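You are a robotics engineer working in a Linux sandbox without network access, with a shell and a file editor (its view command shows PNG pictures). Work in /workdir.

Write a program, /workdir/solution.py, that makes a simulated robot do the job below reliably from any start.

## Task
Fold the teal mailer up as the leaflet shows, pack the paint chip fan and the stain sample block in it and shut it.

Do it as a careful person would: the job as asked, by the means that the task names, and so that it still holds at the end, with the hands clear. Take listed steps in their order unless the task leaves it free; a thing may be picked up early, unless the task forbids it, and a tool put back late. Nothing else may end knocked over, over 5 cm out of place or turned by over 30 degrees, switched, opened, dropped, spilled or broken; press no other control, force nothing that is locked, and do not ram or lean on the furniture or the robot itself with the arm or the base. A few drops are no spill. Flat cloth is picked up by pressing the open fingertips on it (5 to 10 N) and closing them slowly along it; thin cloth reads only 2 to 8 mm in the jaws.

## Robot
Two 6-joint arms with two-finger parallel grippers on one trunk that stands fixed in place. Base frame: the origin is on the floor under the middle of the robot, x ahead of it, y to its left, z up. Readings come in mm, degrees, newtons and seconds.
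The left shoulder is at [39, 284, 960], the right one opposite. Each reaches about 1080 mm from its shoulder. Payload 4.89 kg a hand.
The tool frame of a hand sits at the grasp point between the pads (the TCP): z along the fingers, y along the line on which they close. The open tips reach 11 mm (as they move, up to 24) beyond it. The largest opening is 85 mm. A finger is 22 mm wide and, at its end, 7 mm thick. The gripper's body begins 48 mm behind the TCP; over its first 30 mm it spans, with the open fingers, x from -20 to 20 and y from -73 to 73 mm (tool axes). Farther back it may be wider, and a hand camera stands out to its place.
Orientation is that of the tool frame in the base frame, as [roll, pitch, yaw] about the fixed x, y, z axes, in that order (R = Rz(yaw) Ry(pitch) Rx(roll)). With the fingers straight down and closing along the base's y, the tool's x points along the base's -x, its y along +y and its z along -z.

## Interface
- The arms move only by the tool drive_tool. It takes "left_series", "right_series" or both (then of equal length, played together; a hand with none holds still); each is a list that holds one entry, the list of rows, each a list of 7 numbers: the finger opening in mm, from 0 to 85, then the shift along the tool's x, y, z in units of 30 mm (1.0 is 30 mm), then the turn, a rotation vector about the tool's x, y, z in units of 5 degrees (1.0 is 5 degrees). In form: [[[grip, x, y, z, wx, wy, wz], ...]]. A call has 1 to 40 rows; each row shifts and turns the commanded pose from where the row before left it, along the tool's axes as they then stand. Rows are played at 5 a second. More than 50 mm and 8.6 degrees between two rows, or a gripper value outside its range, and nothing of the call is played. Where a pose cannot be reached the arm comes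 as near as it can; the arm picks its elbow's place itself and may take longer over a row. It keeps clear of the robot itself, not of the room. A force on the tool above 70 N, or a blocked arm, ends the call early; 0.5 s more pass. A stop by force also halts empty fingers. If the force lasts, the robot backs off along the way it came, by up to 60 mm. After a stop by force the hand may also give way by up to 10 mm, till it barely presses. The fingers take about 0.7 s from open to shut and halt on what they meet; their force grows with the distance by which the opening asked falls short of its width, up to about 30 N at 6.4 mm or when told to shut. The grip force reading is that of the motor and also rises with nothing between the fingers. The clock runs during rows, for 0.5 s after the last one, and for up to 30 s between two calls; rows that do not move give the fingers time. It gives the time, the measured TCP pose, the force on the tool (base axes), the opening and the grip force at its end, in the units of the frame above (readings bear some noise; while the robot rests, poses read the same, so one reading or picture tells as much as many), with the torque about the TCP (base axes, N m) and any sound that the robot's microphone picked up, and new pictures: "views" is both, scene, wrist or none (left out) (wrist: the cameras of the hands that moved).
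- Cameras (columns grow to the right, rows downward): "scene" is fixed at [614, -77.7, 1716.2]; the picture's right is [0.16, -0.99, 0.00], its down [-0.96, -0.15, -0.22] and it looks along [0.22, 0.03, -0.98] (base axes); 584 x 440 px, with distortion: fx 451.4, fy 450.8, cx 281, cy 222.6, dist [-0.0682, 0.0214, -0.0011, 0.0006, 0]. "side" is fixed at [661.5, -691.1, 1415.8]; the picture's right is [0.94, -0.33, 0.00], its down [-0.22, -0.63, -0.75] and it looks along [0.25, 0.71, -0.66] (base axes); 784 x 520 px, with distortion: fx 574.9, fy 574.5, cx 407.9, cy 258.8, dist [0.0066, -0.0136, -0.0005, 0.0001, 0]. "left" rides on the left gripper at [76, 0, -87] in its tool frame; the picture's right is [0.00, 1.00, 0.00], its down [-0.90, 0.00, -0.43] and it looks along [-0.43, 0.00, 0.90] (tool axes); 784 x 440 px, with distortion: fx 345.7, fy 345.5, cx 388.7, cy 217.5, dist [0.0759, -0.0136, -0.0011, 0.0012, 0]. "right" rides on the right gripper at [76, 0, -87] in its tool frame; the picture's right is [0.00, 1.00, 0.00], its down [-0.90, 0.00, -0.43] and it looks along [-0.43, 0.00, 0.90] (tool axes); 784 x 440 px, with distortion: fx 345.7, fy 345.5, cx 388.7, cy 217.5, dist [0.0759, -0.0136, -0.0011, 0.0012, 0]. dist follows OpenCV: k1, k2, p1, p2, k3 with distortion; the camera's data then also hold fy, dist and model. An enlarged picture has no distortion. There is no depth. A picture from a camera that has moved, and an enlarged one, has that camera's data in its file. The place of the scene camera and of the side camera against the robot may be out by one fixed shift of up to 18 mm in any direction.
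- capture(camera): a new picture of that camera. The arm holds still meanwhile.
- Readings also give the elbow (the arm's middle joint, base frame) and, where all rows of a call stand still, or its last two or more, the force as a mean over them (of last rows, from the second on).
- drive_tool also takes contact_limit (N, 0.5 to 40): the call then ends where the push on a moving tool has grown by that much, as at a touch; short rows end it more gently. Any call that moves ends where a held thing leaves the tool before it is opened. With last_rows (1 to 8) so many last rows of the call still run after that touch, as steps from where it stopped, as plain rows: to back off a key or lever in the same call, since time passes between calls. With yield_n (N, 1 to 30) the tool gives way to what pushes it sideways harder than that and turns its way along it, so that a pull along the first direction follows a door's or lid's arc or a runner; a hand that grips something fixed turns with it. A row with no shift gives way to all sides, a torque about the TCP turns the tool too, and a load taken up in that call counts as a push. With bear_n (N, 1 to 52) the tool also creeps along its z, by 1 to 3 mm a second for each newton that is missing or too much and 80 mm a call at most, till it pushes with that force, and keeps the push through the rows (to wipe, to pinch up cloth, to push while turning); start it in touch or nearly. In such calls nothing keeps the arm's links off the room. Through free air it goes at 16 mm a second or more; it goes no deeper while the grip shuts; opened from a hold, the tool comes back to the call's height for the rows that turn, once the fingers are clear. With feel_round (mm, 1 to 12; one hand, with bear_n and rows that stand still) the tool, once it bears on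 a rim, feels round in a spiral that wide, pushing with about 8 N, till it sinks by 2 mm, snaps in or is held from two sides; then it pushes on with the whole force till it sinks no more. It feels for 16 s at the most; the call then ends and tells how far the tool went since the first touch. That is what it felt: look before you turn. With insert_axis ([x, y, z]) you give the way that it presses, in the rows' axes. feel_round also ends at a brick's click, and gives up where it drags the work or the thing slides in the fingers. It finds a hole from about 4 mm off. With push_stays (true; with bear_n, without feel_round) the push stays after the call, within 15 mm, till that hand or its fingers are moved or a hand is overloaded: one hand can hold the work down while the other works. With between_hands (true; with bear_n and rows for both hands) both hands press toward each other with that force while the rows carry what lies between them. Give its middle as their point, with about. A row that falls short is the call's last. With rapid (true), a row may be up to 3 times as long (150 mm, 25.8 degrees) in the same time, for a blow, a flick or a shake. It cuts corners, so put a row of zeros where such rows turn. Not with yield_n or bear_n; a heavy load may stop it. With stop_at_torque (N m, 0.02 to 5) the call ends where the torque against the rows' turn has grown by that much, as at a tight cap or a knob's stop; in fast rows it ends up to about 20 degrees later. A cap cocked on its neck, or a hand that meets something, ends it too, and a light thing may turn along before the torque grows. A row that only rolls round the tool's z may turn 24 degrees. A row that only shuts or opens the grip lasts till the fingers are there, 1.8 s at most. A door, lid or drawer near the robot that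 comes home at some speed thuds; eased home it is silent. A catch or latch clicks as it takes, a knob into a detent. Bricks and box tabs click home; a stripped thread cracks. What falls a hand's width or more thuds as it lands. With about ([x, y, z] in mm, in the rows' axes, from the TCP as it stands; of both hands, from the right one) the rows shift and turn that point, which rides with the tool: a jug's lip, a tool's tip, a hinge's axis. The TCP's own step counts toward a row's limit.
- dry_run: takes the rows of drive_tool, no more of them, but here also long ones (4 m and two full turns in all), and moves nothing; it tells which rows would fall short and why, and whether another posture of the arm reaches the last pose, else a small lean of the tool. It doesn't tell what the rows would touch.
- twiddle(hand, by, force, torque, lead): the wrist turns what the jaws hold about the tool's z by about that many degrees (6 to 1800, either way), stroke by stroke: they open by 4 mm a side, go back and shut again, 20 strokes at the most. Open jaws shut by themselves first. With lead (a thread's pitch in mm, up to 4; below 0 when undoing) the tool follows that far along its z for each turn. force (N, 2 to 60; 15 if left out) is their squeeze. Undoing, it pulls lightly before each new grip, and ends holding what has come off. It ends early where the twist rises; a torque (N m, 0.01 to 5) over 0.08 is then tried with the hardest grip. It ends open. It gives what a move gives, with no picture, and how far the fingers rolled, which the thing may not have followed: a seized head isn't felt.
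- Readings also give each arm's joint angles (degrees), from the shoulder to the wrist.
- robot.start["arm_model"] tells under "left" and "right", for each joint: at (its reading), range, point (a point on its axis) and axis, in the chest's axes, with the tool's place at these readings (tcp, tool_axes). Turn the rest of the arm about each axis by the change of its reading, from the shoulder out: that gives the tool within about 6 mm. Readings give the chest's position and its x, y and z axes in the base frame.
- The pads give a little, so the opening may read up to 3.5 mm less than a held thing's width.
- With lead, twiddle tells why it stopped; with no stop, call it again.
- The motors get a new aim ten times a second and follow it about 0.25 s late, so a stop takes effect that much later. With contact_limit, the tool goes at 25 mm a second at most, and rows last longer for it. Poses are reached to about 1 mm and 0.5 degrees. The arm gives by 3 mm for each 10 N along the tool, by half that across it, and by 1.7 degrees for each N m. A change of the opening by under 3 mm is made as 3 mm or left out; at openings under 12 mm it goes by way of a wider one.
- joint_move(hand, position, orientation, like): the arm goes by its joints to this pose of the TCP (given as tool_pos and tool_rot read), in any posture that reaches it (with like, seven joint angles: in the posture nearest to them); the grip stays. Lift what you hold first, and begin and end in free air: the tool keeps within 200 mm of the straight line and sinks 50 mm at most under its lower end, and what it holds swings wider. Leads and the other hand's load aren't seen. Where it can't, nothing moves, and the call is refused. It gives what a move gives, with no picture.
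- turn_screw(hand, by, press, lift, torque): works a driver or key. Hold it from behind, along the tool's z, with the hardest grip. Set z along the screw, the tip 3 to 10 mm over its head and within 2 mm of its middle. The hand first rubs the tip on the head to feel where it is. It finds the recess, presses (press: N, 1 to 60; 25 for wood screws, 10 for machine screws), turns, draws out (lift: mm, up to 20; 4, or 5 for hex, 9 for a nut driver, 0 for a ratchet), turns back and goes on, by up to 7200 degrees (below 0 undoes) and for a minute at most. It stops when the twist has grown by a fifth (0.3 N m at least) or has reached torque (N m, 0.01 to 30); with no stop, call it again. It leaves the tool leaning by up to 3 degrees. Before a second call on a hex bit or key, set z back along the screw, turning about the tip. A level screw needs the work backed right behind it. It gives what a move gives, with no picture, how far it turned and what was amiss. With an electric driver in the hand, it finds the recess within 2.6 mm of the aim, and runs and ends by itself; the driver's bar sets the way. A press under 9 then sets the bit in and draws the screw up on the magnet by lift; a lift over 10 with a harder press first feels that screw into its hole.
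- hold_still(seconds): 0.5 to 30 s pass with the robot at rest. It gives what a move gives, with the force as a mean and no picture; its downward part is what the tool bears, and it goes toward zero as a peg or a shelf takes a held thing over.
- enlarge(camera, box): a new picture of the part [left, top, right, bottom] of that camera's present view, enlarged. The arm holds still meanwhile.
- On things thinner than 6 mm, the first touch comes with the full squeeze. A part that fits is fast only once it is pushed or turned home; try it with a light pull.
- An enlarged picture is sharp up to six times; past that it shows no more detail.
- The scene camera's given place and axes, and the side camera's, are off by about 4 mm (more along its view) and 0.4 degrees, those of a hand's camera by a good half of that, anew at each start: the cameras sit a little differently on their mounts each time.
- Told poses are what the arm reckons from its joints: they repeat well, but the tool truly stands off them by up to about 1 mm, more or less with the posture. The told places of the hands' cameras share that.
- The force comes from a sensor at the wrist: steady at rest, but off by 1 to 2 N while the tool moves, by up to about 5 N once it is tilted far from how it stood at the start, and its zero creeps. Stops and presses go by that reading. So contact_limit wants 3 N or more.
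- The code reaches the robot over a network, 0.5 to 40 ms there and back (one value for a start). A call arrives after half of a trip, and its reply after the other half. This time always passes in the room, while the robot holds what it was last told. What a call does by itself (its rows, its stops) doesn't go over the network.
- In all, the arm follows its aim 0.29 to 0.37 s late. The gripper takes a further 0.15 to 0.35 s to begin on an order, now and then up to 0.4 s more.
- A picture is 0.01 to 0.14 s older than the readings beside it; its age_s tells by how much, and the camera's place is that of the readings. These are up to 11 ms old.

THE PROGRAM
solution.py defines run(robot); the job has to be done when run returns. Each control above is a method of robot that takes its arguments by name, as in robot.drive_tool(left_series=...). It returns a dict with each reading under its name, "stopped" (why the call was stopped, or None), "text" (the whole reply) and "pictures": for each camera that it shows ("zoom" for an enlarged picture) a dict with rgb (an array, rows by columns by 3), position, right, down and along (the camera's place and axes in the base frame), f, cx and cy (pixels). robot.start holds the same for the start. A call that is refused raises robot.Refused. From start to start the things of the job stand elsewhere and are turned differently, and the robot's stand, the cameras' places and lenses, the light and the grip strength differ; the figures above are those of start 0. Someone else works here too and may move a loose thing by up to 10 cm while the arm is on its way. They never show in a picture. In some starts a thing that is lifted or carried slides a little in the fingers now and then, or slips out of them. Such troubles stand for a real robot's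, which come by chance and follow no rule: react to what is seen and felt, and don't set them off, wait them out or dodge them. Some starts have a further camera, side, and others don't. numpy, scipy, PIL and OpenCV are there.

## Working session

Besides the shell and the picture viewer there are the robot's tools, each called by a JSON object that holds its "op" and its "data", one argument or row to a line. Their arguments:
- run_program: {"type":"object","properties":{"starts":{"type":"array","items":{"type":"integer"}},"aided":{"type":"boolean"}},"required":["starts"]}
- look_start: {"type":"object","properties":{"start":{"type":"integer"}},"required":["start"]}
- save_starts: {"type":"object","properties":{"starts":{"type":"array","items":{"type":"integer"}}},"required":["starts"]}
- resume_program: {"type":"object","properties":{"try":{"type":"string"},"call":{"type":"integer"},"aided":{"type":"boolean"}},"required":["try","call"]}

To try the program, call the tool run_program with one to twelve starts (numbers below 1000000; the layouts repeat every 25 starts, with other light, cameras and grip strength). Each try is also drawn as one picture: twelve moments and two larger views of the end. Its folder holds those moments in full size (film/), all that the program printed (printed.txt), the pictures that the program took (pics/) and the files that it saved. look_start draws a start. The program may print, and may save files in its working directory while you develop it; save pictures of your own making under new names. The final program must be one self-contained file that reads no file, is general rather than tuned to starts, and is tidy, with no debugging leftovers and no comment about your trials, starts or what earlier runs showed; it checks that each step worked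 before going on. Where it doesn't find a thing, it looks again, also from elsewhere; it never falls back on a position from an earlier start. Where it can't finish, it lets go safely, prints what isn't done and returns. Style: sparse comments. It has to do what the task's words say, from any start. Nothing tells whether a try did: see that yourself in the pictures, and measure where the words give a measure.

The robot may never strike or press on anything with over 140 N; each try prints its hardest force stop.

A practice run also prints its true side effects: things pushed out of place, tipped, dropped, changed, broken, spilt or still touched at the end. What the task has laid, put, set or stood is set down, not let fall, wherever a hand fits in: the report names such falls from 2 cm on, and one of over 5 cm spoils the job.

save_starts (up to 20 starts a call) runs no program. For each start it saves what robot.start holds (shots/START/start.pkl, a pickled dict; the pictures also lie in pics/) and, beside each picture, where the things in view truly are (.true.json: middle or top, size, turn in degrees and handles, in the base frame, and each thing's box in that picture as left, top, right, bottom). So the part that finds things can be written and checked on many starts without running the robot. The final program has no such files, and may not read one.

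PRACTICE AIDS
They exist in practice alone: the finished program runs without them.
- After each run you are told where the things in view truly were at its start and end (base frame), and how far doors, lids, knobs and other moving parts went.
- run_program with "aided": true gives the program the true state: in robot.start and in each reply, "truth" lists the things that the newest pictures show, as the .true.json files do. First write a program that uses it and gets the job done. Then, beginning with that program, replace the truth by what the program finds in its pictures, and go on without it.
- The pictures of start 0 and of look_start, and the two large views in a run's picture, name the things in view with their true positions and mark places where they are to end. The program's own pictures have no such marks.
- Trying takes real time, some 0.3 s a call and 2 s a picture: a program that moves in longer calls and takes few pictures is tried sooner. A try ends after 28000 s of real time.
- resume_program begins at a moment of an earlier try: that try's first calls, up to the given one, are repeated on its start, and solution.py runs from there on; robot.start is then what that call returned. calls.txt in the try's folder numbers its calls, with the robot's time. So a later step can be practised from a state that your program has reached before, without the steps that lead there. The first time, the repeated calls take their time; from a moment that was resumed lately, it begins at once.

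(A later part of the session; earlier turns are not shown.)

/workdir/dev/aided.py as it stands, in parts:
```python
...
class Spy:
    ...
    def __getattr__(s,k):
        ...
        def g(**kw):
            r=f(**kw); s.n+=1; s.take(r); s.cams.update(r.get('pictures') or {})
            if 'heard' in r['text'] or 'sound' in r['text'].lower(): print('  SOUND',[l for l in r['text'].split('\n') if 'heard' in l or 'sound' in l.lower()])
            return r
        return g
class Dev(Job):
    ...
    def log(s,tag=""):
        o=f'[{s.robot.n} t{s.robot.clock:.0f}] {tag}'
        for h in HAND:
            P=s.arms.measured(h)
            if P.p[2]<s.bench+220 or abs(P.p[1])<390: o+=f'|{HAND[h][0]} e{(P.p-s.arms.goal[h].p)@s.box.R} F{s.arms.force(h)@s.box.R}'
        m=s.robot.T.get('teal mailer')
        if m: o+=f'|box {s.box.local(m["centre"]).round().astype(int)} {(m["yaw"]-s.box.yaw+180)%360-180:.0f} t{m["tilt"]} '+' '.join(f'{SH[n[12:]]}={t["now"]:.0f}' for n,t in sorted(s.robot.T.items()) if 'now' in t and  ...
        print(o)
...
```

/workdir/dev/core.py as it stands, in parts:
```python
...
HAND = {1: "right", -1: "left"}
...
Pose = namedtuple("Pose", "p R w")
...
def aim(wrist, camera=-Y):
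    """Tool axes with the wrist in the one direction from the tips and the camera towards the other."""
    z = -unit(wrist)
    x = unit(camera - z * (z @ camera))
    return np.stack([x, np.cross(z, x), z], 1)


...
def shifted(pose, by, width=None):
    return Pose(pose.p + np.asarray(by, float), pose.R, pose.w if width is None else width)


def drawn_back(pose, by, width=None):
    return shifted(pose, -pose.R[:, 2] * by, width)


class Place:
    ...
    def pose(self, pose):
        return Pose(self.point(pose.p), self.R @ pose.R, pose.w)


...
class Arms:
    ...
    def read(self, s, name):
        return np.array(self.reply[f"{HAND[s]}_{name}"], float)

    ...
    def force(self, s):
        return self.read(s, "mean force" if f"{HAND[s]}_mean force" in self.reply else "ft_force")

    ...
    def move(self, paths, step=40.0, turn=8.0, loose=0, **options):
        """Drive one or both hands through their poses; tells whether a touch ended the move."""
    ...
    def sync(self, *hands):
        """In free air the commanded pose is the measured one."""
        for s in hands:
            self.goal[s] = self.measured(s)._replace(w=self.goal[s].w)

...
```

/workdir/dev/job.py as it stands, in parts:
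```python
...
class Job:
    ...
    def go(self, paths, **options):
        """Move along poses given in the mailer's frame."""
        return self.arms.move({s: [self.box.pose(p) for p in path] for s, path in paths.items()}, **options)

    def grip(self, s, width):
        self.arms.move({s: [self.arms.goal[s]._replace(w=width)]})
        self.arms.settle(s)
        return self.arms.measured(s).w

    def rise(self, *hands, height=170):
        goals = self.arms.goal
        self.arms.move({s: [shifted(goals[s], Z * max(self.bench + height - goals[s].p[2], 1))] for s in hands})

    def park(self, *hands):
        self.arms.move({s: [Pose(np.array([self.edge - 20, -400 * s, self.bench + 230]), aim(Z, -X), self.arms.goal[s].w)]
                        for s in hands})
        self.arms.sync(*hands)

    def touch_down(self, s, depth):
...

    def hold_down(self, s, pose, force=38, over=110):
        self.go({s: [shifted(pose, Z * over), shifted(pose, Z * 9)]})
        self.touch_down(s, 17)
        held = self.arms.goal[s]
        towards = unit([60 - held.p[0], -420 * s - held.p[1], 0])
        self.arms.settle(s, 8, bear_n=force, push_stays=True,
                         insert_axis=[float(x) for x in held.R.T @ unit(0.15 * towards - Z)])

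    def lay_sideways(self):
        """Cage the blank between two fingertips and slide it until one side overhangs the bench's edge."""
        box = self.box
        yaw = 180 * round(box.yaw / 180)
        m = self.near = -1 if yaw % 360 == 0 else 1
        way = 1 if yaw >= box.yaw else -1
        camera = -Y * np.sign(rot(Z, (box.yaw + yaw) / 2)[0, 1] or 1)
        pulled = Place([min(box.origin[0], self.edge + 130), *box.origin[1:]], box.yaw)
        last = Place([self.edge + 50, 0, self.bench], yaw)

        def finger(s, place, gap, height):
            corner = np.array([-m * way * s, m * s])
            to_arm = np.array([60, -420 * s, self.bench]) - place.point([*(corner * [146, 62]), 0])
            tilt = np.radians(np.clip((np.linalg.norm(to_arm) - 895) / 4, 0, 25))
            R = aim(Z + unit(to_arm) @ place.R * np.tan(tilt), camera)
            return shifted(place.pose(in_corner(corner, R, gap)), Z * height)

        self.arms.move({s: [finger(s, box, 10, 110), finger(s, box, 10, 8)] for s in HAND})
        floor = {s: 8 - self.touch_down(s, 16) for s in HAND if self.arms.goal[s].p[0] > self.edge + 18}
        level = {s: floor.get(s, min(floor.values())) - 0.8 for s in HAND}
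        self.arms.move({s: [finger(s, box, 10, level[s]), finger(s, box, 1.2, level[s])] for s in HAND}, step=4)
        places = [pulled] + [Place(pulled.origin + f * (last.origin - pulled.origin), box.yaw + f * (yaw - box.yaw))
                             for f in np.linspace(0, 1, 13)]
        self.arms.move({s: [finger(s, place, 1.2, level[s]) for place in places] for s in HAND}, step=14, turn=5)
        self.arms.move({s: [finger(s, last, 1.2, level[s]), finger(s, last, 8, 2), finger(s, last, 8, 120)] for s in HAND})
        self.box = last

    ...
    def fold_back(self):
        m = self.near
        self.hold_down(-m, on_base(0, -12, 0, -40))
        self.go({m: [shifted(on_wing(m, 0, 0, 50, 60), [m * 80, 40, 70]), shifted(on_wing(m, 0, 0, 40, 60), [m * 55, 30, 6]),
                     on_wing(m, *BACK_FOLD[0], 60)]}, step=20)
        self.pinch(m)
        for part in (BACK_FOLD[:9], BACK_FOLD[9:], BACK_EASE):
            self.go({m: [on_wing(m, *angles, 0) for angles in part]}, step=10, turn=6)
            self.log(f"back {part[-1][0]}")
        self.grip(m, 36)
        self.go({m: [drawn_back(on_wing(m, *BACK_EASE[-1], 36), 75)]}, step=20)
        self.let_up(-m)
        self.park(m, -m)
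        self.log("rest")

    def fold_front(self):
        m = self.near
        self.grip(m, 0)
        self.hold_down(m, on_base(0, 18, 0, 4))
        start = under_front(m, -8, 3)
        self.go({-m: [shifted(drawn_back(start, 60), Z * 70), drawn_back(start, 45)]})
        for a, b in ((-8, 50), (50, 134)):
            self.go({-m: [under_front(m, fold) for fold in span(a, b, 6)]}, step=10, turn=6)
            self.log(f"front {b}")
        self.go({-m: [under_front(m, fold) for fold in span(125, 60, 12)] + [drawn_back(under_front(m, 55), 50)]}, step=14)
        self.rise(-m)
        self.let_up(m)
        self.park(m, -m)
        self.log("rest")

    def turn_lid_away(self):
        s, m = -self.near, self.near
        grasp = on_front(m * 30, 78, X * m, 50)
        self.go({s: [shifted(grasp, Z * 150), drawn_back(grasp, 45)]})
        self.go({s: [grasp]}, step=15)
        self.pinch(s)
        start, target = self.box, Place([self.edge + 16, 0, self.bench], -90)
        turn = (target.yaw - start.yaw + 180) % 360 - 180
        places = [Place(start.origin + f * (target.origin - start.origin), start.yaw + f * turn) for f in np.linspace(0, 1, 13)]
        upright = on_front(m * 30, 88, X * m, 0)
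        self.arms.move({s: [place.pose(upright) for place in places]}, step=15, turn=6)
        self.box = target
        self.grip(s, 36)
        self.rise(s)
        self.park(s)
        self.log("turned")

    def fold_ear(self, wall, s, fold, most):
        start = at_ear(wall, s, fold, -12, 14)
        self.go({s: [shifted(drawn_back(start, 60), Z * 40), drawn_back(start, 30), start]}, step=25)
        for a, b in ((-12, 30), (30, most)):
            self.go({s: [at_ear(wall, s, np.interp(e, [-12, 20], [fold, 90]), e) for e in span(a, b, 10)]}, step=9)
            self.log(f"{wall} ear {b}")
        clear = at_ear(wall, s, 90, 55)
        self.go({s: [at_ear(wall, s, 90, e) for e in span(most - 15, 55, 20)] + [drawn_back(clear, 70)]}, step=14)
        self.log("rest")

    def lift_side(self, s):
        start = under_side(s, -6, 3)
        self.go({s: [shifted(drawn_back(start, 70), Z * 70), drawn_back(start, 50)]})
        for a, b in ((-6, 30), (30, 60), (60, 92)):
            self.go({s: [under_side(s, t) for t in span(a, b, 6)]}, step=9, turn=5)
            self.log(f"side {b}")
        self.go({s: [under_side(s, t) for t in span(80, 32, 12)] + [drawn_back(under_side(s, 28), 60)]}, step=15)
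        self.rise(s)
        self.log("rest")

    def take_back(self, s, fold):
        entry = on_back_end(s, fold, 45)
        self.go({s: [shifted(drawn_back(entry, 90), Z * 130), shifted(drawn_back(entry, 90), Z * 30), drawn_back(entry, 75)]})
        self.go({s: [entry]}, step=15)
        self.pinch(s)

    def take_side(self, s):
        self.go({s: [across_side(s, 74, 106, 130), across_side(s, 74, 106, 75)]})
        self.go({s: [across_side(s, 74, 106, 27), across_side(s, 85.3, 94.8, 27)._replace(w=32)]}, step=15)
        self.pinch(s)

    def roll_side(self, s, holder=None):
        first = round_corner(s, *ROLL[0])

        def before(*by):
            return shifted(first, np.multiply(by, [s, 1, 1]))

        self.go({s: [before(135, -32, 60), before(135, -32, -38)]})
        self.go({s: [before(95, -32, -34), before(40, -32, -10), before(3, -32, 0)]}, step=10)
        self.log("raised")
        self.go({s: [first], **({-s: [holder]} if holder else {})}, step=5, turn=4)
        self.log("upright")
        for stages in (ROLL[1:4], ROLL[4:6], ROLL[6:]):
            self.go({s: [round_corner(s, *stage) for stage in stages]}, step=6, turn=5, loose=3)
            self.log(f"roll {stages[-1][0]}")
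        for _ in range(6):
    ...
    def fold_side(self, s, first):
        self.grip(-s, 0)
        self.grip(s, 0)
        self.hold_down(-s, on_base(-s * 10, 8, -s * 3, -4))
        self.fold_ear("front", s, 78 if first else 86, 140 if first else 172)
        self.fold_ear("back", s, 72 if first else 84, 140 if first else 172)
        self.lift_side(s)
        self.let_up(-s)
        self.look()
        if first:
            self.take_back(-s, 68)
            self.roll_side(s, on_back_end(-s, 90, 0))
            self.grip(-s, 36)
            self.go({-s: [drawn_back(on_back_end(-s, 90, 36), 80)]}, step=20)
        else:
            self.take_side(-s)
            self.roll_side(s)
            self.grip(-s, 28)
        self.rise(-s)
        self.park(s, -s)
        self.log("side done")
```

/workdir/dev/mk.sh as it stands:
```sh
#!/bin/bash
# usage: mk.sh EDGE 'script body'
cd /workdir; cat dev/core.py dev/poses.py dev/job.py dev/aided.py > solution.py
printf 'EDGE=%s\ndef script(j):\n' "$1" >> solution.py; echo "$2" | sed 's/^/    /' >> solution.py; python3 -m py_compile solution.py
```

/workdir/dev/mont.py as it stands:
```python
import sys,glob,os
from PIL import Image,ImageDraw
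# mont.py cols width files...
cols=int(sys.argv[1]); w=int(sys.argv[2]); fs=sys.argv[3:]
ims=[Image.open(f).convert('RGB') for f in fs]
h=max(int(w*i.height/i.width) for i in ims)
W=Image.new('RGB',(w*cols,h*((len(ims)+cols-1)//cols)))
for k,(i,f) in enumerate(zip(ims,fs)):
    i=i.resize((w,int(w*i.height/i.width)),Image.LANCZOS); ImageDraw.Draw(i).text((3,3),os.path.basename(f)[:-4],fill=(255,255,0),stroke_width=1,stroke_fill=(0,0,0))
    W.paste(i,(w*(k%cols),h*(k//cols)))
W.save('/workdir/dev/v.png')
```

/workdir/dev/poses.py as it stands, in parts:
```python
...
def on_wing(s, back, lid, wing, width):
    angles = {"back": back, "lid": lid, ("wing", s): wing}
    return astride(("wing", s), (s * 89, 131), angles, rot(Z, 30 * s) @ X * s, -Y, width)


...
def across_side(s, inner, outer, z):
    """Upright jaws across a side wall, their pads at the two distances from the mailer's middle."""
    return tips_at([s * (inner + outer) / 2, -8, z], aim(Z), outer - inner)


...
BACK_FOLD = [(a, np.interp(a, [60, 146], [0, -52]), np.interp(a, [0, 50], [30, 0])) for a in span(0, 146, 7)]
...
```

```bash
cd /workdir
grep -v '^ ' runs/024_start23/printed.txt | head -32 | sed -E 's/\|[rl] e\[[^]]*\]/|/g' | cut -c1-170; grep -n SOUND runs/024_start23/printed.txt
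```

```text
[9 t19] caged| F[0.1 0.2 0.1]| F[ 0.1 -0.4 -0.5]|box [1 1 2] 0 t0 
[16 t33] pinch 3.2| F[-5.6  2.1 37.7]| F[ 3.8 -0.6 -0.1]|box [ 0 -1  1] 0 t0 lW=29
[17 t37] back 55.61904761904762| F[-5.3  1.5 37.2]| F[ 3.1  1.9 -1.3]|box [ 0 -1  1] 0 t0 B=53
[18 t41] back 146.0| F[-4.9  1.7 37. ]| F[ 1.8  0.6 13. ]|box [ 0 -1  1] 0 t0 B=141 lBE=-11 L=-46 rBE=-11
[19 t44] back 80.0| F[-5.5  1.2 37.3]| F[ 2.5 -0.4  3.2]|box [ 0 -1  1] 0 t0 B=78 L=-24
[24 t56] rest|box [-1 -2  1] 0 t0 B=64 lW=8 L=-21
[32 t76] front 50| F[-2.9 -1.1 -1.8]| F[-2.1 -0.8 38.2]|box [  93 -237   32] 14 t33 B=57 lW=13 L=-19
[33 t80] front 134| F[-2.  -0.9 -1. ]| F[-2.2 -0.7 38.4]|box [  96 -234   36] 15 t42 B=56 lW=10 L=-19
[37 t90] rest|box [  96 -234   36] 15 t42 B=56 lW=10 L=-19
[41 t101] pinch 2.8| F[-0.5  0.7  1.1]|box [ 0 -3 14] 0 t14 B=55 F=63 L=-19
[46 t116] turned|box [-1  7 36] 2 t41 lW=10
[58 t135] front ear 30| F[-0.4 -2.7 -2. ]| F[-1.4 -2.2 38.4]|box [  0 -14   1] 0 t0 B=55 F=32 lW=10 L=-19 rFE=-7
[59 t138] front ear 140| F[-0.8 -2.1 -2.2]| F[-0.7 -1.  37.8]|box [  0 -14   1] 0 t0 B=55 F=32 L=-19 rFE=-7
[60 t141] rest| F[-0.7 -2.4 -2.4]| F[-1.2 -1.8 38.3]|box [  0 -14   1] 0 t0 B=55 F=32 lW=10 L=-19 rFE=-7
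[62 t146] back ear 30| F[-0.5 -0.9 -3.9]| F[-1.4 -1.3 38.3]|box [  0 -14   1] 0 t0 B=73 F=32 L=-19 rBE=17 rFE=-7
[63 t149] back ear 140| F[ 1.1 -4.4 -1.4]| F[-1.1 -1.4 37.7]|box [  0 -14   1] 0 t0 B=59 F=32 L=-19 rBE=142 rFE=-7
[64 t152] rest| F[-1.1 -2.8 -2.5]| F[-1.3 -1.3 37.7]|box [  0 -14   1] 0 t0 B=58 F=32 lW=10 L=-19 rBE=72
[66 t158] side 30| F[ 0.9 -2.8 -1.5]| F[-12.    6.2  37.1]|box [-10  -3   1] 8 t0 B=57 F=33 L=-19 rBE=71 rFE=-6 rO=21
[67 t161] side 60| F[ 1.5 -8.  -4.1]| F[-8.9  6.5 36.6]|box [-10  -3   1] 8 t0 B=57 F=33 L=-19 rBE=71 rFE=-6 rO=53
[68 t164] side 92| F[ 1.1 -3.2 -2.6]| F[-5.7  6.1 38.7]|box [-9 -1  1] 11 t0 B=57 F=33 L=-19 rBE=88 rFE=-6 rO=88
[70 t168] rest| F[ 1.7 -1.7  0. ]| F[-5.8  5.8 38.7]|box [-9 -1  1] 11 t0 B=57 F=33 lW=9 L=-19 rBE=72 rFE=-6 rO=40
[75 t180] pinch 3.2| F[ 1.2 -2.1  0.1]| F[ 0.1 -0.5  4.1]|box [ 1 -1  2] 0 t0 B=67 F=33 lW=9 L=-19 rFE=-6
[77 t187] raised| F[ 2.2 -2.4  4.8]| F[-0.5  1.3  3.4]|box [0 0 1] 0 t0 B=68 lW=9 L=-19 rBE=84 rFE=-6 rI=8 rO=78 rT=12
[78 t189] upright| F[ 1.8 -1.1  2.5]| F[-0.4  0.2  3.9]|box [0 1 2] 0 t0 B=90 lW=9 rBE=89 rFE=-6 rI=5 rO=83 rT=9
[79 t192] roll (52, -2, 75)| F[ 2.1 -2.   0.8]| F[-1.2  1.9  3.4]|box [-1  1  2] 0 t0 B=90 F=33 lW=9 rBE=90 rFE=-6 rI=10 rO=90 rT=72
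[81 t196] roll (46, -20, 46)| F[-0.8 -0.1  0.9]| F[ 1.   0.4 -2. ]|box [-1  1  2] -1 t0 B=90 F=33 lW=9 rBE=90 rFE=-6 rI=17 rO=90 rT=99
[83 t199] roll (62, -10, 30)| F[ 0.1 -0.6  0.7]| F[ 0.8  1.3 -2.5]|box [0 3 2] 0 t0 B=90 F=33 lW=9 rBE=90 rFE=-6 rI=44 rO=90 rT=99
[85 t202] squeezed 19.6| F[-3.7 -2.7  8.5]| F[ 2.6  2.5 -2.9]|box [1 4 2] 1 t0 B=90 F=33 lW=9 rBE=89 rFE=-6 rI=76 rO=89 rT=89
[89 t207] squeezed 9.2| F[ 2.7 -2.1  2.6]| F[-1.7  2.8 -2.6]|box [-1  3  2] 0 t0 B=90 F=33 lW=9 rBE=90 rFE=-6 rI=109 rO=90 rT=71
[93 t213] squeezed 9.6| F[ 1.8 -1.2  0.3]| F[-1.9  1.7 -2.2]|box [-2  1  2] 0 t0 B=90 F=33 lW=9 rBE=90 rFE=-6 rI=99 rO=90 rT=81
[96 t218] clicked| F[-0.4  0.1  0.4]| F[ 0.1  0.5 -2. ]|box [-1  1  2] 0 t0 B=90 lW=9 rBE=90 rFE=-6 rI=98 rO=90 rT=81
[98 t221] pressed 66.3| F[-0.2  0.   1.5]| F[ 0.5  0.9 -1.7]|box [-1  2  2] 0 t0 B=90 lW=9 rBE=89 rFE=-6 rI=87 rO=90 rT=92
30:  SOUND ['heard: click']
```

```bash
cd /workdir; ls runs/024_start23/film; sed -n '24,33p' runs/024_start23/calls.txt | tr '\n' ';'; python3 dev/mont.py 3 480 runs/024_start23/film/0[1-3]*.png
```

```text
00_0s.png
01_24s.png
02_44s.png
03_72s.png
04_93s.png
05_115s.png
06_141s.png
07_177s.png
08_210s.png
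09_257s.png
10_304s.png
11_355s.png
24 55.5 s drive_tool;25 56.7 s drive_tool;26 57.7 s drive_tool;27 61.3 s drive_tool;28 62.4 s drive_tool;29 64.7 s drive_tool;30 66.9 s drive_tool;31 72.4 s drive_tool;32 76.0 s drive_tool;33 79.7 s drive_tool;
```

View /workdir/dev/v.png

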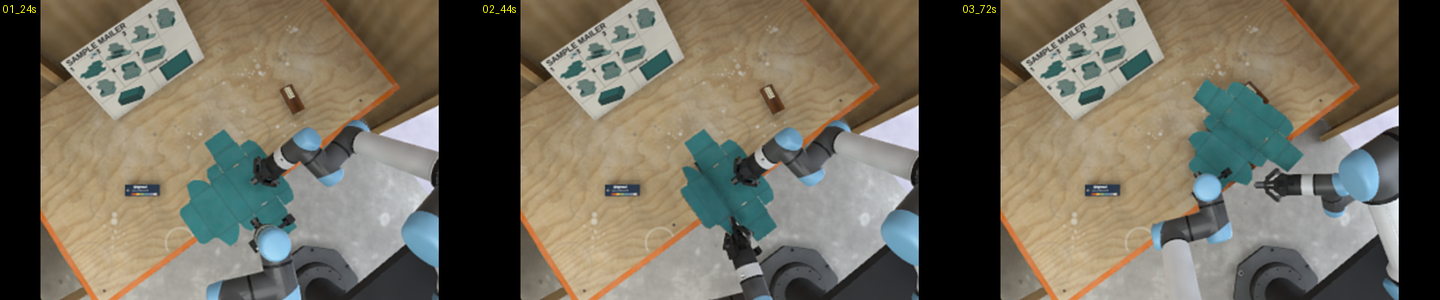

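```bash
cd /workdir; python3 - <<'EOF'
s=open('dev/job.py').read()
s=s.replace('''    def rise(self, *hands, height=170):
        goals = self.arms.goal
        self.arms.move({s: [shifted(goals[s], Z * max(self.bench + height - goals[s].p[2], 1))] for s in hands})

    def park(self, *hands):
        self.arms.move({s: [Pose(np.array([self.edge - 20, -400 * s, self.bench + 230]), aim(Z, -X), self.arms.goal[s].w)]
                        for s in hands})
        self.arms.sync(*hands)
''','''    def aloft(self, pose):
        return shifted(pose, Z * max(self.bench + 275 - pose.p[2], 0))

    def fly(self, targets):
        """Up, across and down to poses in the base frame, above all that stands on the bench."""
        self.arms.move({s: [self.aloft(self.arms.goal[s]), self.aloft(pose), pose] for s, pose in targets.items()}, step=48, turn=8.4)

    def arrive(self, s, pose):
        self.fly({s: self.box.pose(pose)})

    def rise(self, *hands):
        self.arms.move({s: [self.aloft(self.arms.goal[s])] for s in hands})

    def park(self, *hands):
        self.fly({s: Pose(np.array([self.edge - 20, -400 * s, self.bench + 275]), aim(Z, -X), self.arms.goal[s].w) for s in hands})
        self.arms.sync(*hands)
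''')
s=s.replace('''    def hold_down(self, s, pose, force=38, over=110):
        self.go({s: [shifted(pose, Z * over), shifted(pose, Z * 9)]})
''','''    def hold_down(self, s, pose, force=38):
        self.arrive(s, shifted(pose, Z * 9))
''')
s=s.replace("self.arms.move({s: [finger(s, box, 10, 110), finger(s, box, 10, 8)] for s in HAND})","self.fly({s: finger(s, box, 10, 8) for s in HAND})")
s=s.replace('''        self.go({m: [shifted(on_wing(m, 0, 0, 50, 60), [m * 80, 40, 70]), shifted(on_wing(m, 0, 0, 40, 60), [m * 55, 30, 6]),
                     on_wing(m, *BACK_FOLD[0], 60)]}, step=20)
''','''        self.arrive(m, shifted(on_wing(m, 0, 0, 50, 60), [m * 80, 40, 70]))
        self.go({m: [shifted(on_wing(m, 0, 0, 40, 60), [m * 55, 30, 6]), on_wing(m, *BACK_FOLD[0], 60)]}, step=20)
''')
s=s.replace("        self.grip(m, 0)\n        self.hold_down(m,","        self.hold_down(m,")
s=s.replace("        self.grip(-s, 0)\n        self.grip(s, 0)\n","")
s=s.replace("self.go({-m: [shifted(drawn_back(start, 60), Z * 70), drawn_back(start, 45)]})","self.arrive(-m, drawn_back(start, 45))")
s=s.replace("self.go({s: [shifted(grasp, Z * 150), drawn_back(grasp, 45)]})","self.arrive(s, drawn_back(grasp, 45))")
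s=s.replace("self.go({s: [shifted(drawn_back(start, 60), Z * 40), drawn_back(start, 30), start]}, step=25)","self.arrive(s, drawn_back(start, 65))\n        self.go({s: [start]}, step=25)")
s=s.replace("self.go({s: [shifted(drawn_back(start, 70), Z * 70), drawn_back(start, 50)]})","self.arrive(s, drawn_back(start, 50))")
s=s.replace("self.go({s: [shifted(drawn_back(entry, 90), Z * 130), shifted(drawn_back(entry, 90), Z * 30), drawn_back(entry, 75)]})","self.arrive(s, drawn_back(entry, 90))")
s=s.replace("self.go({s: [across_side(s, 74, 106, 130), across_side(s, 74, 106, 75)]})","self.arrive(s, across_side(s, 74, 106, 75))")
s=s.replace("self.go({s: [before(135, -32, 60), before(135, -32, -38)]})","self.arrive(s, before(135, -32, -38))")
s=s.replace("self.take_back(-s, 68)","self.take_back(-s, 62)")
open('dev/job.py','w').write(s)
s=open('dev/aided.py').read()
s=s.replace("o+=f'|{HAND[h][0]} e{(P.p-s.arms.goal[h].p)@s.box.R} F{s.arms.force(h)@s.box.R}'","o+=f'|{HAND[h][0]}{(s.arms.force(h)@s.box.R).round().astype(int)}'").replace("if P.p[2]<s.bench+220 or abs(P.p[1])<390","if P.p[2]<s.bench+250")
s=s.replace("print('  SOUND',[l for l in r['text'].split('\\n') if 'heard' in l or 'sound' in l.lower()])","print(' ',[l for l in r['text'].split('\\n') if 'heard' in l or 'sound' in l.lower()])")
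open('dev/aided.py','w').write(s)
EOF
dev/mk.sh 620 'j.near=-1; j.fold_front(); j.look(); j.turn_lid_away(); j.look(); j.snap("a"); j.watch=""; j.fold_side(1,True); j.look(); j.snap("b"); j.fold_side(-1,False); j.look(); j.snap("c")'
```

```text
(no output)
```

{"op": "resume_program", "data": {
  "try": "024_start23",
  "call": 24,
  "aided": true
}}

```text
start 23: the program ran to its end; ended at 367 s after 149 calls; force stops 0; side effects: none; picture: runs/025_start23/film.png
truly, at the start (base frame, mm): teal mailer middle [791.0, -69.0, 723.0], turned -9.0 degrees; paint chip fan middle [885.0, 329.0, 731.0], turned -126.0 degrees; teal mailer inside top [792.0, -65.0, 725.0], turned -9.0 degrees; stain sample block middle [832.0, -322.0, 731.0], turned -10.0 degrees; teal mailer left front ear middle [667.0, -131.0, 723.0], turned to -0.0 degrees (shut 90.0, open 0.0); teal mailer front wall middle [778.0, -151.0, 723.0], turned to 0.0 degrees (shut 90.0, open 0.0); teal mailer left inner wall middle [600.0, -38.0, 723.0], turned to -0.0 degrees (shut 90.0, open 0.0); teal mailer left wall top middle [633.0, -43.0, 723.0], turned to -0.0 degrees (shut 90.0, open 0.0); teal mailer left outer wall middle [668.0, -49.0, 723.0], turned to -0.0 degrees (shut 90.0, open 0.0); teal mailer right front ear middle [889.0, -168.0, 723.0], turned to -0.0 degrees (shut 90.0, open 0.0)
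truly, at the end (base frame, mm): teal mailer middle [640.0, 3.0, 723.0], turned -92.0 degrees; paint chip fan middle [885.0, 329.0, 731.0], turned -126.0 degrees; teal mailer inside top [644.0, 3.0, 725.0], turned -92.0 degrees; stain sample block middle [832.0, -322.0, 731.0], turned -10.0 degrees; teal mailer left lid wing middle [715.0, 105.0, 833.0], turned to 7.6 degrees (shut 90.0, open 0.0); teal mailer right lid wing middle [711.0, -105.0, 832.0], turned to 0.0 degrees (shut 90.0, open 0.0); teal mailer left wall top middle [643.0, 93.0, 786.0], turned to 90.7 degrees (shut 90.0, open 0.0); teal mailer right wall top middle [638.0, -87.0, 788.0], turned to 72.8 degrees (shut 90.0, open 0.0); teal mailer left outer wall middle [643.0, 96.0, 755.0], turned to 89.5 degrees (shut 90.0, open 0.0); teal mailer left front ear middle [612.0, 94.0, 755.0], turned to 89.4 degrees (shut 90.0, open 0.0); teal mailer right outer wall middle [637.0, -91.0, 755.0], turned to 89.8 degrees (shut 90.0, open 0.0); teal mailer right front ear middle [607.0, -87.0, 755.0], turned to 89.5 degrees (shut 90.0, open 0.0); teal mailer left inner wall middle [643.0, 89.0, 756.0], turned to 88.6 degrees (shut 90.0, open 0.0); teal mailer right inner wall middle [638.0, -84.0, 758.0], turned to 106.2 degrees (shut 90.0, open 0.0); teal mailer left back ear middle [673.0, 92.0, 755.0], turned to 89.4 degrees (shut 90.0, open 0.0); teal mailer right back ear middle [668.0, -88.0, 755.0], turned to 89.5 degrees (shut 90.0, open 0.0)
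truly, parts that move: teal mailer left front ear turns from 90 (shut) to 0 (open) degrees: -0 at the start, -0 to 163.1 on the way, 89.4 at the end; teal mailer front wall turns from 90 (shut) to 0 (open) degrees: 0 at the start, 0 to 129.5 on the way, 86.8 at the end; teal mailer left inner wall turns from 90 (shut) to 0 (open) degrees: -0 at the start, -0 to 109.7 on the way, 88.6 at the end; teal mailer left wall top turns from 90 (shut) to 0 (open) degrees: -0 at the start, -0 to 95.9 on the way, 90.7 at the end; teal mailer left outer wall turns from 90 (shut) to 0 (open) degrees: -0 at the start, -1 to 90.4 on the way, 89.5 at the end; teal mailer right front ear turns from 90 (shut) to 0 (open) degrees: -0 at the start, -0 to 128.8 on the way, 89.5 at the end; teal mailer left back ear turns from 90 (shut) to 0 (open) degrees: 0 at the start, -11.1 to 170.4 on the way, 89.4 at the end; teal mailer right wall top turns from 90 (shut) to 0 (open) degrees: -0 at the start, -0 to 90.1 on the way, 72.8 at the end
  0 -2]|box [0 0 1] -0 t0 B=87 F=81 lBE=170 lFE=86 lW=8 rBE=90 rFE=90 rI=106 rO=90 rT=74
[104 t283] rest|r[ 1 -1 38]|l[ 0  0 -2]|box [0 0 1] -0 t0 B=87 F=81 lBE=87 lW=8 rBE=89 rFE=90 rI=106 rO=90 rT=74
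[106 t291] side 30|r[ 1 -1 38]|l[ 2  0 -4]|box [0 0 1] -0 t0 B=86 F=81 lBE=87 lFE=86 lO=30 rBE=89 rFE=90 rI=106 rO=90 rT=74
[107 t294] side 60|r[ 1 -1 38]|l[ 0  1 -4]|box [0 0 1] -0 t0 B=86 F=81 lBE=87 lFE=86 lO=58 rBE=89 rFE=90 rI=106 rO=90 rT=74
[108 t297] side 92|r[ 1 -1 39]|l[-2  0 -2]|box [0 0 1] -0 t0 B=86 F=81 lBE=89 lFE=89 lO=89 rBE=89 rFE=90 rI=106 rO=90 rT=74
[110 t303] rest|r[ 1 -1 39]|box [0 0 1] -0 t0 B=85 F=81 lBE=87 lFE=86 lO=40 L=-20 rBE=89 rFE=90 rI=106 rO=90 rT=74
[115 t312] pinch 9.2|r[0 0 0]|box [-1  0  2] -0 t0 B=85 F=81 lBE=87 lFE=86 L=-20 rBE=90 rFE=90 rI=106 rO=90 rT=74
[117 t321] raised|r[0 1 0]|l[1 0 0]|box [-1  0  2] -0 t0 B=85 F=81 lFE=87 lI=7 lO=81 lT=8 rBE=90 rFE=90 rI=107 rO=90 rT=73
[118 t324] upright|r[1 2 0]|l[ 1 -2  3]|box [0 3 2] -1 t0 F=84 lBE=88 lFE=88 lI=6 lO=83 lT=7 rBE=90 rFE=90 rI=107 rO=90 rT=73
[119 t327] roll (52, -2, 75)|r[2 2 0]|l[-1 -2 -1]|box [0 1 2] -0 t0 F=86 lBE=91 lFE=91 lI=10 lO=90 lT=69 rBE=90 rFE=90 rI=107 rO=90 rT=73
[121 t330] roll (46, -20, 46)|r[0 0 0]|l[1 2 2]|box [0 1 2] -0 t0 F=86 lBE=90 lFE=90 lI=20 lO=90 lT=96 rBE=90 rFE=90 rI=107 rO=90 rT=73
[123 t333] roll (62, -10, 30)|r[0 0 1]|l[1 0 0]|box [0 3 2] -1 t0 F=85 lBE=90 lFE=90 lI=49 lO=90 lT=96 rBE=90 rFE=90 rI=107 rO=90 rT=73
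[125 t336] squeezed 17.6|r[-1  3  0]|l[ 4 -4 11]|box [0 4 1] -1 t0 F=85 lBE=89 lFE=89 lI=86 lO=89 lT=82 rBE=90 rFE=90 rI=107 rO=90 rT=73
[129 t342] squeezed 9.6|r[1 2 0]|l[-2 -1  2]|box [1 3 2] -1 t0 F=85 lBE=90 lFE=90 lI=110 lO=90 lT=70 rBE=90 rFE=90 rI=107 rO=90 rT=73
[133 t347] squeezed 9.6|r[1 1 0]|l[-1  0  0]|box [0 2 2] -1 t0 F=85 lBE=90 lFE=90 lI=102 lO=90 lT=79 rBE=90 rFE=90 rI=107 rO=90 rT=73
  ['heard: click']
[137 t352] squeezed 9.6|r[1 1 1]|l[-1 -1  0]|box [0 2 2] -0 t0 F=85 lBE=90 lFE=90 lI=100 lO=90 lT=80 rBE=90 rFE=90 rI=107 rO=90 rT=73
[140 t356] clicked|r[0 0 0]|l[1 1 0]|box [0 2 2] -1 t0 F=86 lBE=89 lFE=89 lI=99 lW=8 lO=90 lT=80 rBE=90 rFE=90 rI=108 rO=90 rT=73
[142 t359] pressed 66.0|r[0 0 0]|l[1 1 1]|box [0 2 2] -1 t0 F=86 lBE=89 lFE=89 lI=89 lW=8 lO=90 lT=91 rBE=90 rFE=90 rI=108 rO=90 rT=73
[143 t361] off|r[-1  0  0]|box [0 2 2] -1 t0 B=86 F=86 lI=89 lT=91 L=-20 rBE=90 rFE=90 rI=108 rO=90 rT=73
[147 t367] side done|box [0 2 1] -1 t0 lBE=89 lFE=89 lI=89 lW=8 lO=90 lT=91 rBE=90 rFE=90 rI=106 rO=90 rT=73
```

```bash
cd /workdir; head -42 runs/025_start23/printed.txt | cut -c1-130
```

```text
[6 t75] front 50|r[-2 -2 -5]|l[-3  0 40]|box [0 1 1] 0 t0 B=64 F=48 lW=8 L=-21
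[7 t78] front 134|r[-2 -4  1]|l[-3  0 40]|box [1 1 1] 0 t0 B=64 F=130 lW=8 L=-21
[11 t92] rest|box [-1  2  1] 0 t0 B=64 F=65 lW=8 L=-21
[15 t99] pinch 2.8|r[-1  0  0]|box [0 1 2] 1 t1 B=62 F=77 lW=8 L=-21
[20 t112] turned|box [-1  4  1] 0 t0 lW=8
[29 t129] front ear 30|r[ 0 -4 -2]|l[ 0 -2 38]|box [0 0 1] 1 t0 B=60 F=74 L=-20 rFE=35
[30 t132] front ear 140|r[ 0 -2 -2]|l[-1 -2 38]|box [0 0 1] 1 t0 B=60 F=64 L=-20 rFE=129
[31 t135] rest|r[-1 -2 -2]|l[-1 -2 38]|box [0 0 1] 1 t0 B=60 F=63 L=-20 rFE=64
[34 t142] back ear 30|r[ 0 -1 -2]|l[-1 -2 38]|box [0 0 1] 1 t0 B=75 F=63 L=-20 rBE=36 rFE=64
[35 t144] back ear 140|r[ 1 -3 -2]|l[ 0 -2 38]|box [0 0 1] 1 t0 B=67 F=63 L=-20 rBE=127 rFE=64
[36 t147] rest|r[-1 -3 -2]|l[-1 -2 38]|box [0 0 1] 1 t0 B=63 F=63 L=-20 rBE=64 rFE=64
[38 t155] side 30|r[ 1 -2 -2]|l[-1 -2 39]|box [0 0 1] 1 t0 B=63 F=63 L=-20 rBE=64 rFE=64 rO=29
[39 t158] side 60|r[ 2 -3 -3]|l[-1 -2 38]|box [0 0 1] 1 t0 B=58 F=60 L=-20 rBE=69 rFE=70 rO=58
[40 t160] side 92|r[ 2 -3 -2]|l[ 0 -2 38]|box [0 1 1] 1 t0 B=56 F=58 L=-20 rBE=88 rFE=88 rO=88
[42 t166] rest|l[-1 -2 38]|box [0 1 1] 1 t0 B=56 F=58 lW=8 L=-20 rBE=64 rFE=64 rO=41
[47 t178] pinch 3.2|l[0 0 2]|box [ 0 -1  2] 1 t0 B=62 F=58 lW=8 L=-20 rBE=64
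[49 t186] raised|r[2 0 3]|l[-2  1  2]|box [-1  0  1] 1 t0 B=62 F=58 lW=8 L=-20 rBE=83 rFE=83 rI=9 rO=78 rT=9
[50 t188] upright|r[ 4 -2  5]|l[-2  4  4]|box [-1  2  1] 1 t0 B=90 lW=8 rBE=89 rFE=88 rI=6 rO=83 rT=6
[51 t191] roll (52, -2, 75)|r[ 3 -1  2]|l[-4  2  4]|box [-4  0  1] -0 t0 B=90 F=85 lW=8 rBE=90 rFE=90 rI=11 rO=90 rT=69
[52 t193] roll (46, -20, 46)|r[0 1 2]|l[-2  1  4]|box [-3 -1  1] -0 t0 B=90 F=83 lW=8 rBE=90 rFE=90 rI=30 rO=90 rT=88
[53 t195] roll (62, -10, 30)|r[ 1 -2  3]|l[-4  1  4]|box [-3  1  1] 1 t0 B=90 F=83 lW=8 rBE=90 rFE=90 rI=59 rO=90 rT=90
[55 t199] squeezed 9.2|r[ 2 -6 12]|l[-2  3  3]|box [-2  2  1] 1 t0 B=91 F=81 lW=8 rBE=90 rFE=90 rI=110 rO=90 rT=70
[59 t203] squeezed 9.2|r[ 0 -1  0]|l[-2  1  4]|box [-2  0  2] -0 t0 B=90 F=81 lW=8 rBE=90 rFE=90 rI=110 rO=90 rT=71
[63 t209] squeezed 9.2|r[1 0 0]|l[-1  1  4]|box [-2  0  2] -0 t0 B=90 F=81 lW=8 rBE=90 rFE=90 rI=109 rO=90 rT=71
[67 t214] squeezed 9.2|r[1 0 0]|l[-3  1  4]|box [-3  0  2] -0 t0 B=90 F=81 lW=8 rBE=90 rFE=90 rI=109 rO=90 rT=71
[71 t220] squeezed 9.2|r[1 0 0]|l[-2  2  4]|box [-2  0  2] -0 t0 B=90 F=81 lW=8 rBE=90 rFE=90 rI=109 rO=90 rT=71
[75 t225] squeezed 9.2|r[1 0 1]|l[-2  0  5]|box [-2 -1  2] -0 t0 B=90 F=81 lW=8 rBE=90 rFE=90 rI=109 rO=90 rT=71
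[80 t232] clicked|r[1 0 0]|l[0 1 4]|box [-2  0  2] -0 t0 B=90 lW=8 rBE=90 rFE=90 rI=107 rO=90 rT=72
[82 t235] pressed 67.8|r[1 0 2]|l[-1  1 -1]|box [-2  0  2] -0 t0 B=90 lW=8 rBE=90 rFE=90 rI=105 rO=90 rT=74
[83 t237] off|l[ 0  1 -2]|box [-2  0  2] -0 t0 B=90 F=81 lW=8 L=-20 rBE=90
[88 t246] side done|box [-2  0  1] -0 t0 lW=8 rBE=90 rFE=90 rI=106 rO=90 rT=74
[97 t262] front ear 30|r[ 1 -2 39]|l[-1 -1 -1]|box [0 0 1] -0 t0 B=89 F=81 lFE=33 rBE=90 rFE=90 rI=106 rO=90 rT=74
[98 t267] front ear 172|r[ 1 -1 39]|l[-1  1 -1]|box [0 0 1] -0 t0 B=88 F=81 lFE=163 L=-20 rBE=90 rFE=90 rI=106 rO=90 rT=74
[99 t270] rest|r[ 1 -1 38]|l[ 0  1 -2]|box [0 0 1] -0 t0 B=88 F=81 lFE=86 L=-20 rBE=90 rFE=90 rI=106 rO=90 rT=74
[102 t276] back ear 30|r[ 1 -2 39]|l[ 0  2 -2]|box [0 0 1] -0 t0 B=88 F=81 lBE=28 lW=8 rBE=90 rFE=90 rI=106 rO=90 rT=74
[103 t280] back ear 172|r[ 0 -2 38]|l[ 0  0 -2]|box [0 0 1] -0 t0 B=87 F=81 lBE=170 lFE=86 lW=8 rBE=90 rFE=90 rI=106 rO=90 rT=74
[104 t283] rest|r[ 1 -1 38]|l[ 0  0 -2]|box [0 0 1] -0 t0 B=87 F=81 lBE=87 lW=8 rBE=89 rFE=90 rI=106 rO=90 rT=74
[106 t291] side 30|r[ 1 -1 38]|l[ 2  0 -4]|box [0 0 1] -0 t0 B=86 F=81 lBE=87 lFE=86 lO=30 rBE=89 rFE=90 rI=106 rO=90 rT=74
[107 t294] side 60|r[ 1 -1 38]|l[ 0  1 -4]|box [0 0 1] -0 t0 B=86 F=81 lBE=87 lFE=86 lO=58 rBE=89 rFE=90 rI=106 rO=90 rT=74
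[108 t297] side 92|r[ 1 -1 39]|l[-2  0 -2]|box [0 0 1] -0 t0 B=86 F=81 lBE=89 lFE=89 lO=89 rBE=89 rFE=90 rI=106 rO=90 rT=74
[110 t303] rest|r[ 1 -1 39]|box [0 0 1] -0 t0 B=85 F=81 lBE=87 lFE=86 lO=40 L=-20 rBE=89 rFE=90 rI=106 rO=90 rT=74
[115 t312] pinch 9.2|r[0 0 0]|box [-1  0  2] -0 t0 B=85 F=81 lBE=87 lFE=86 L=-20 rBE=90 rFE=90 rI=106 rO=90 rT=74
```

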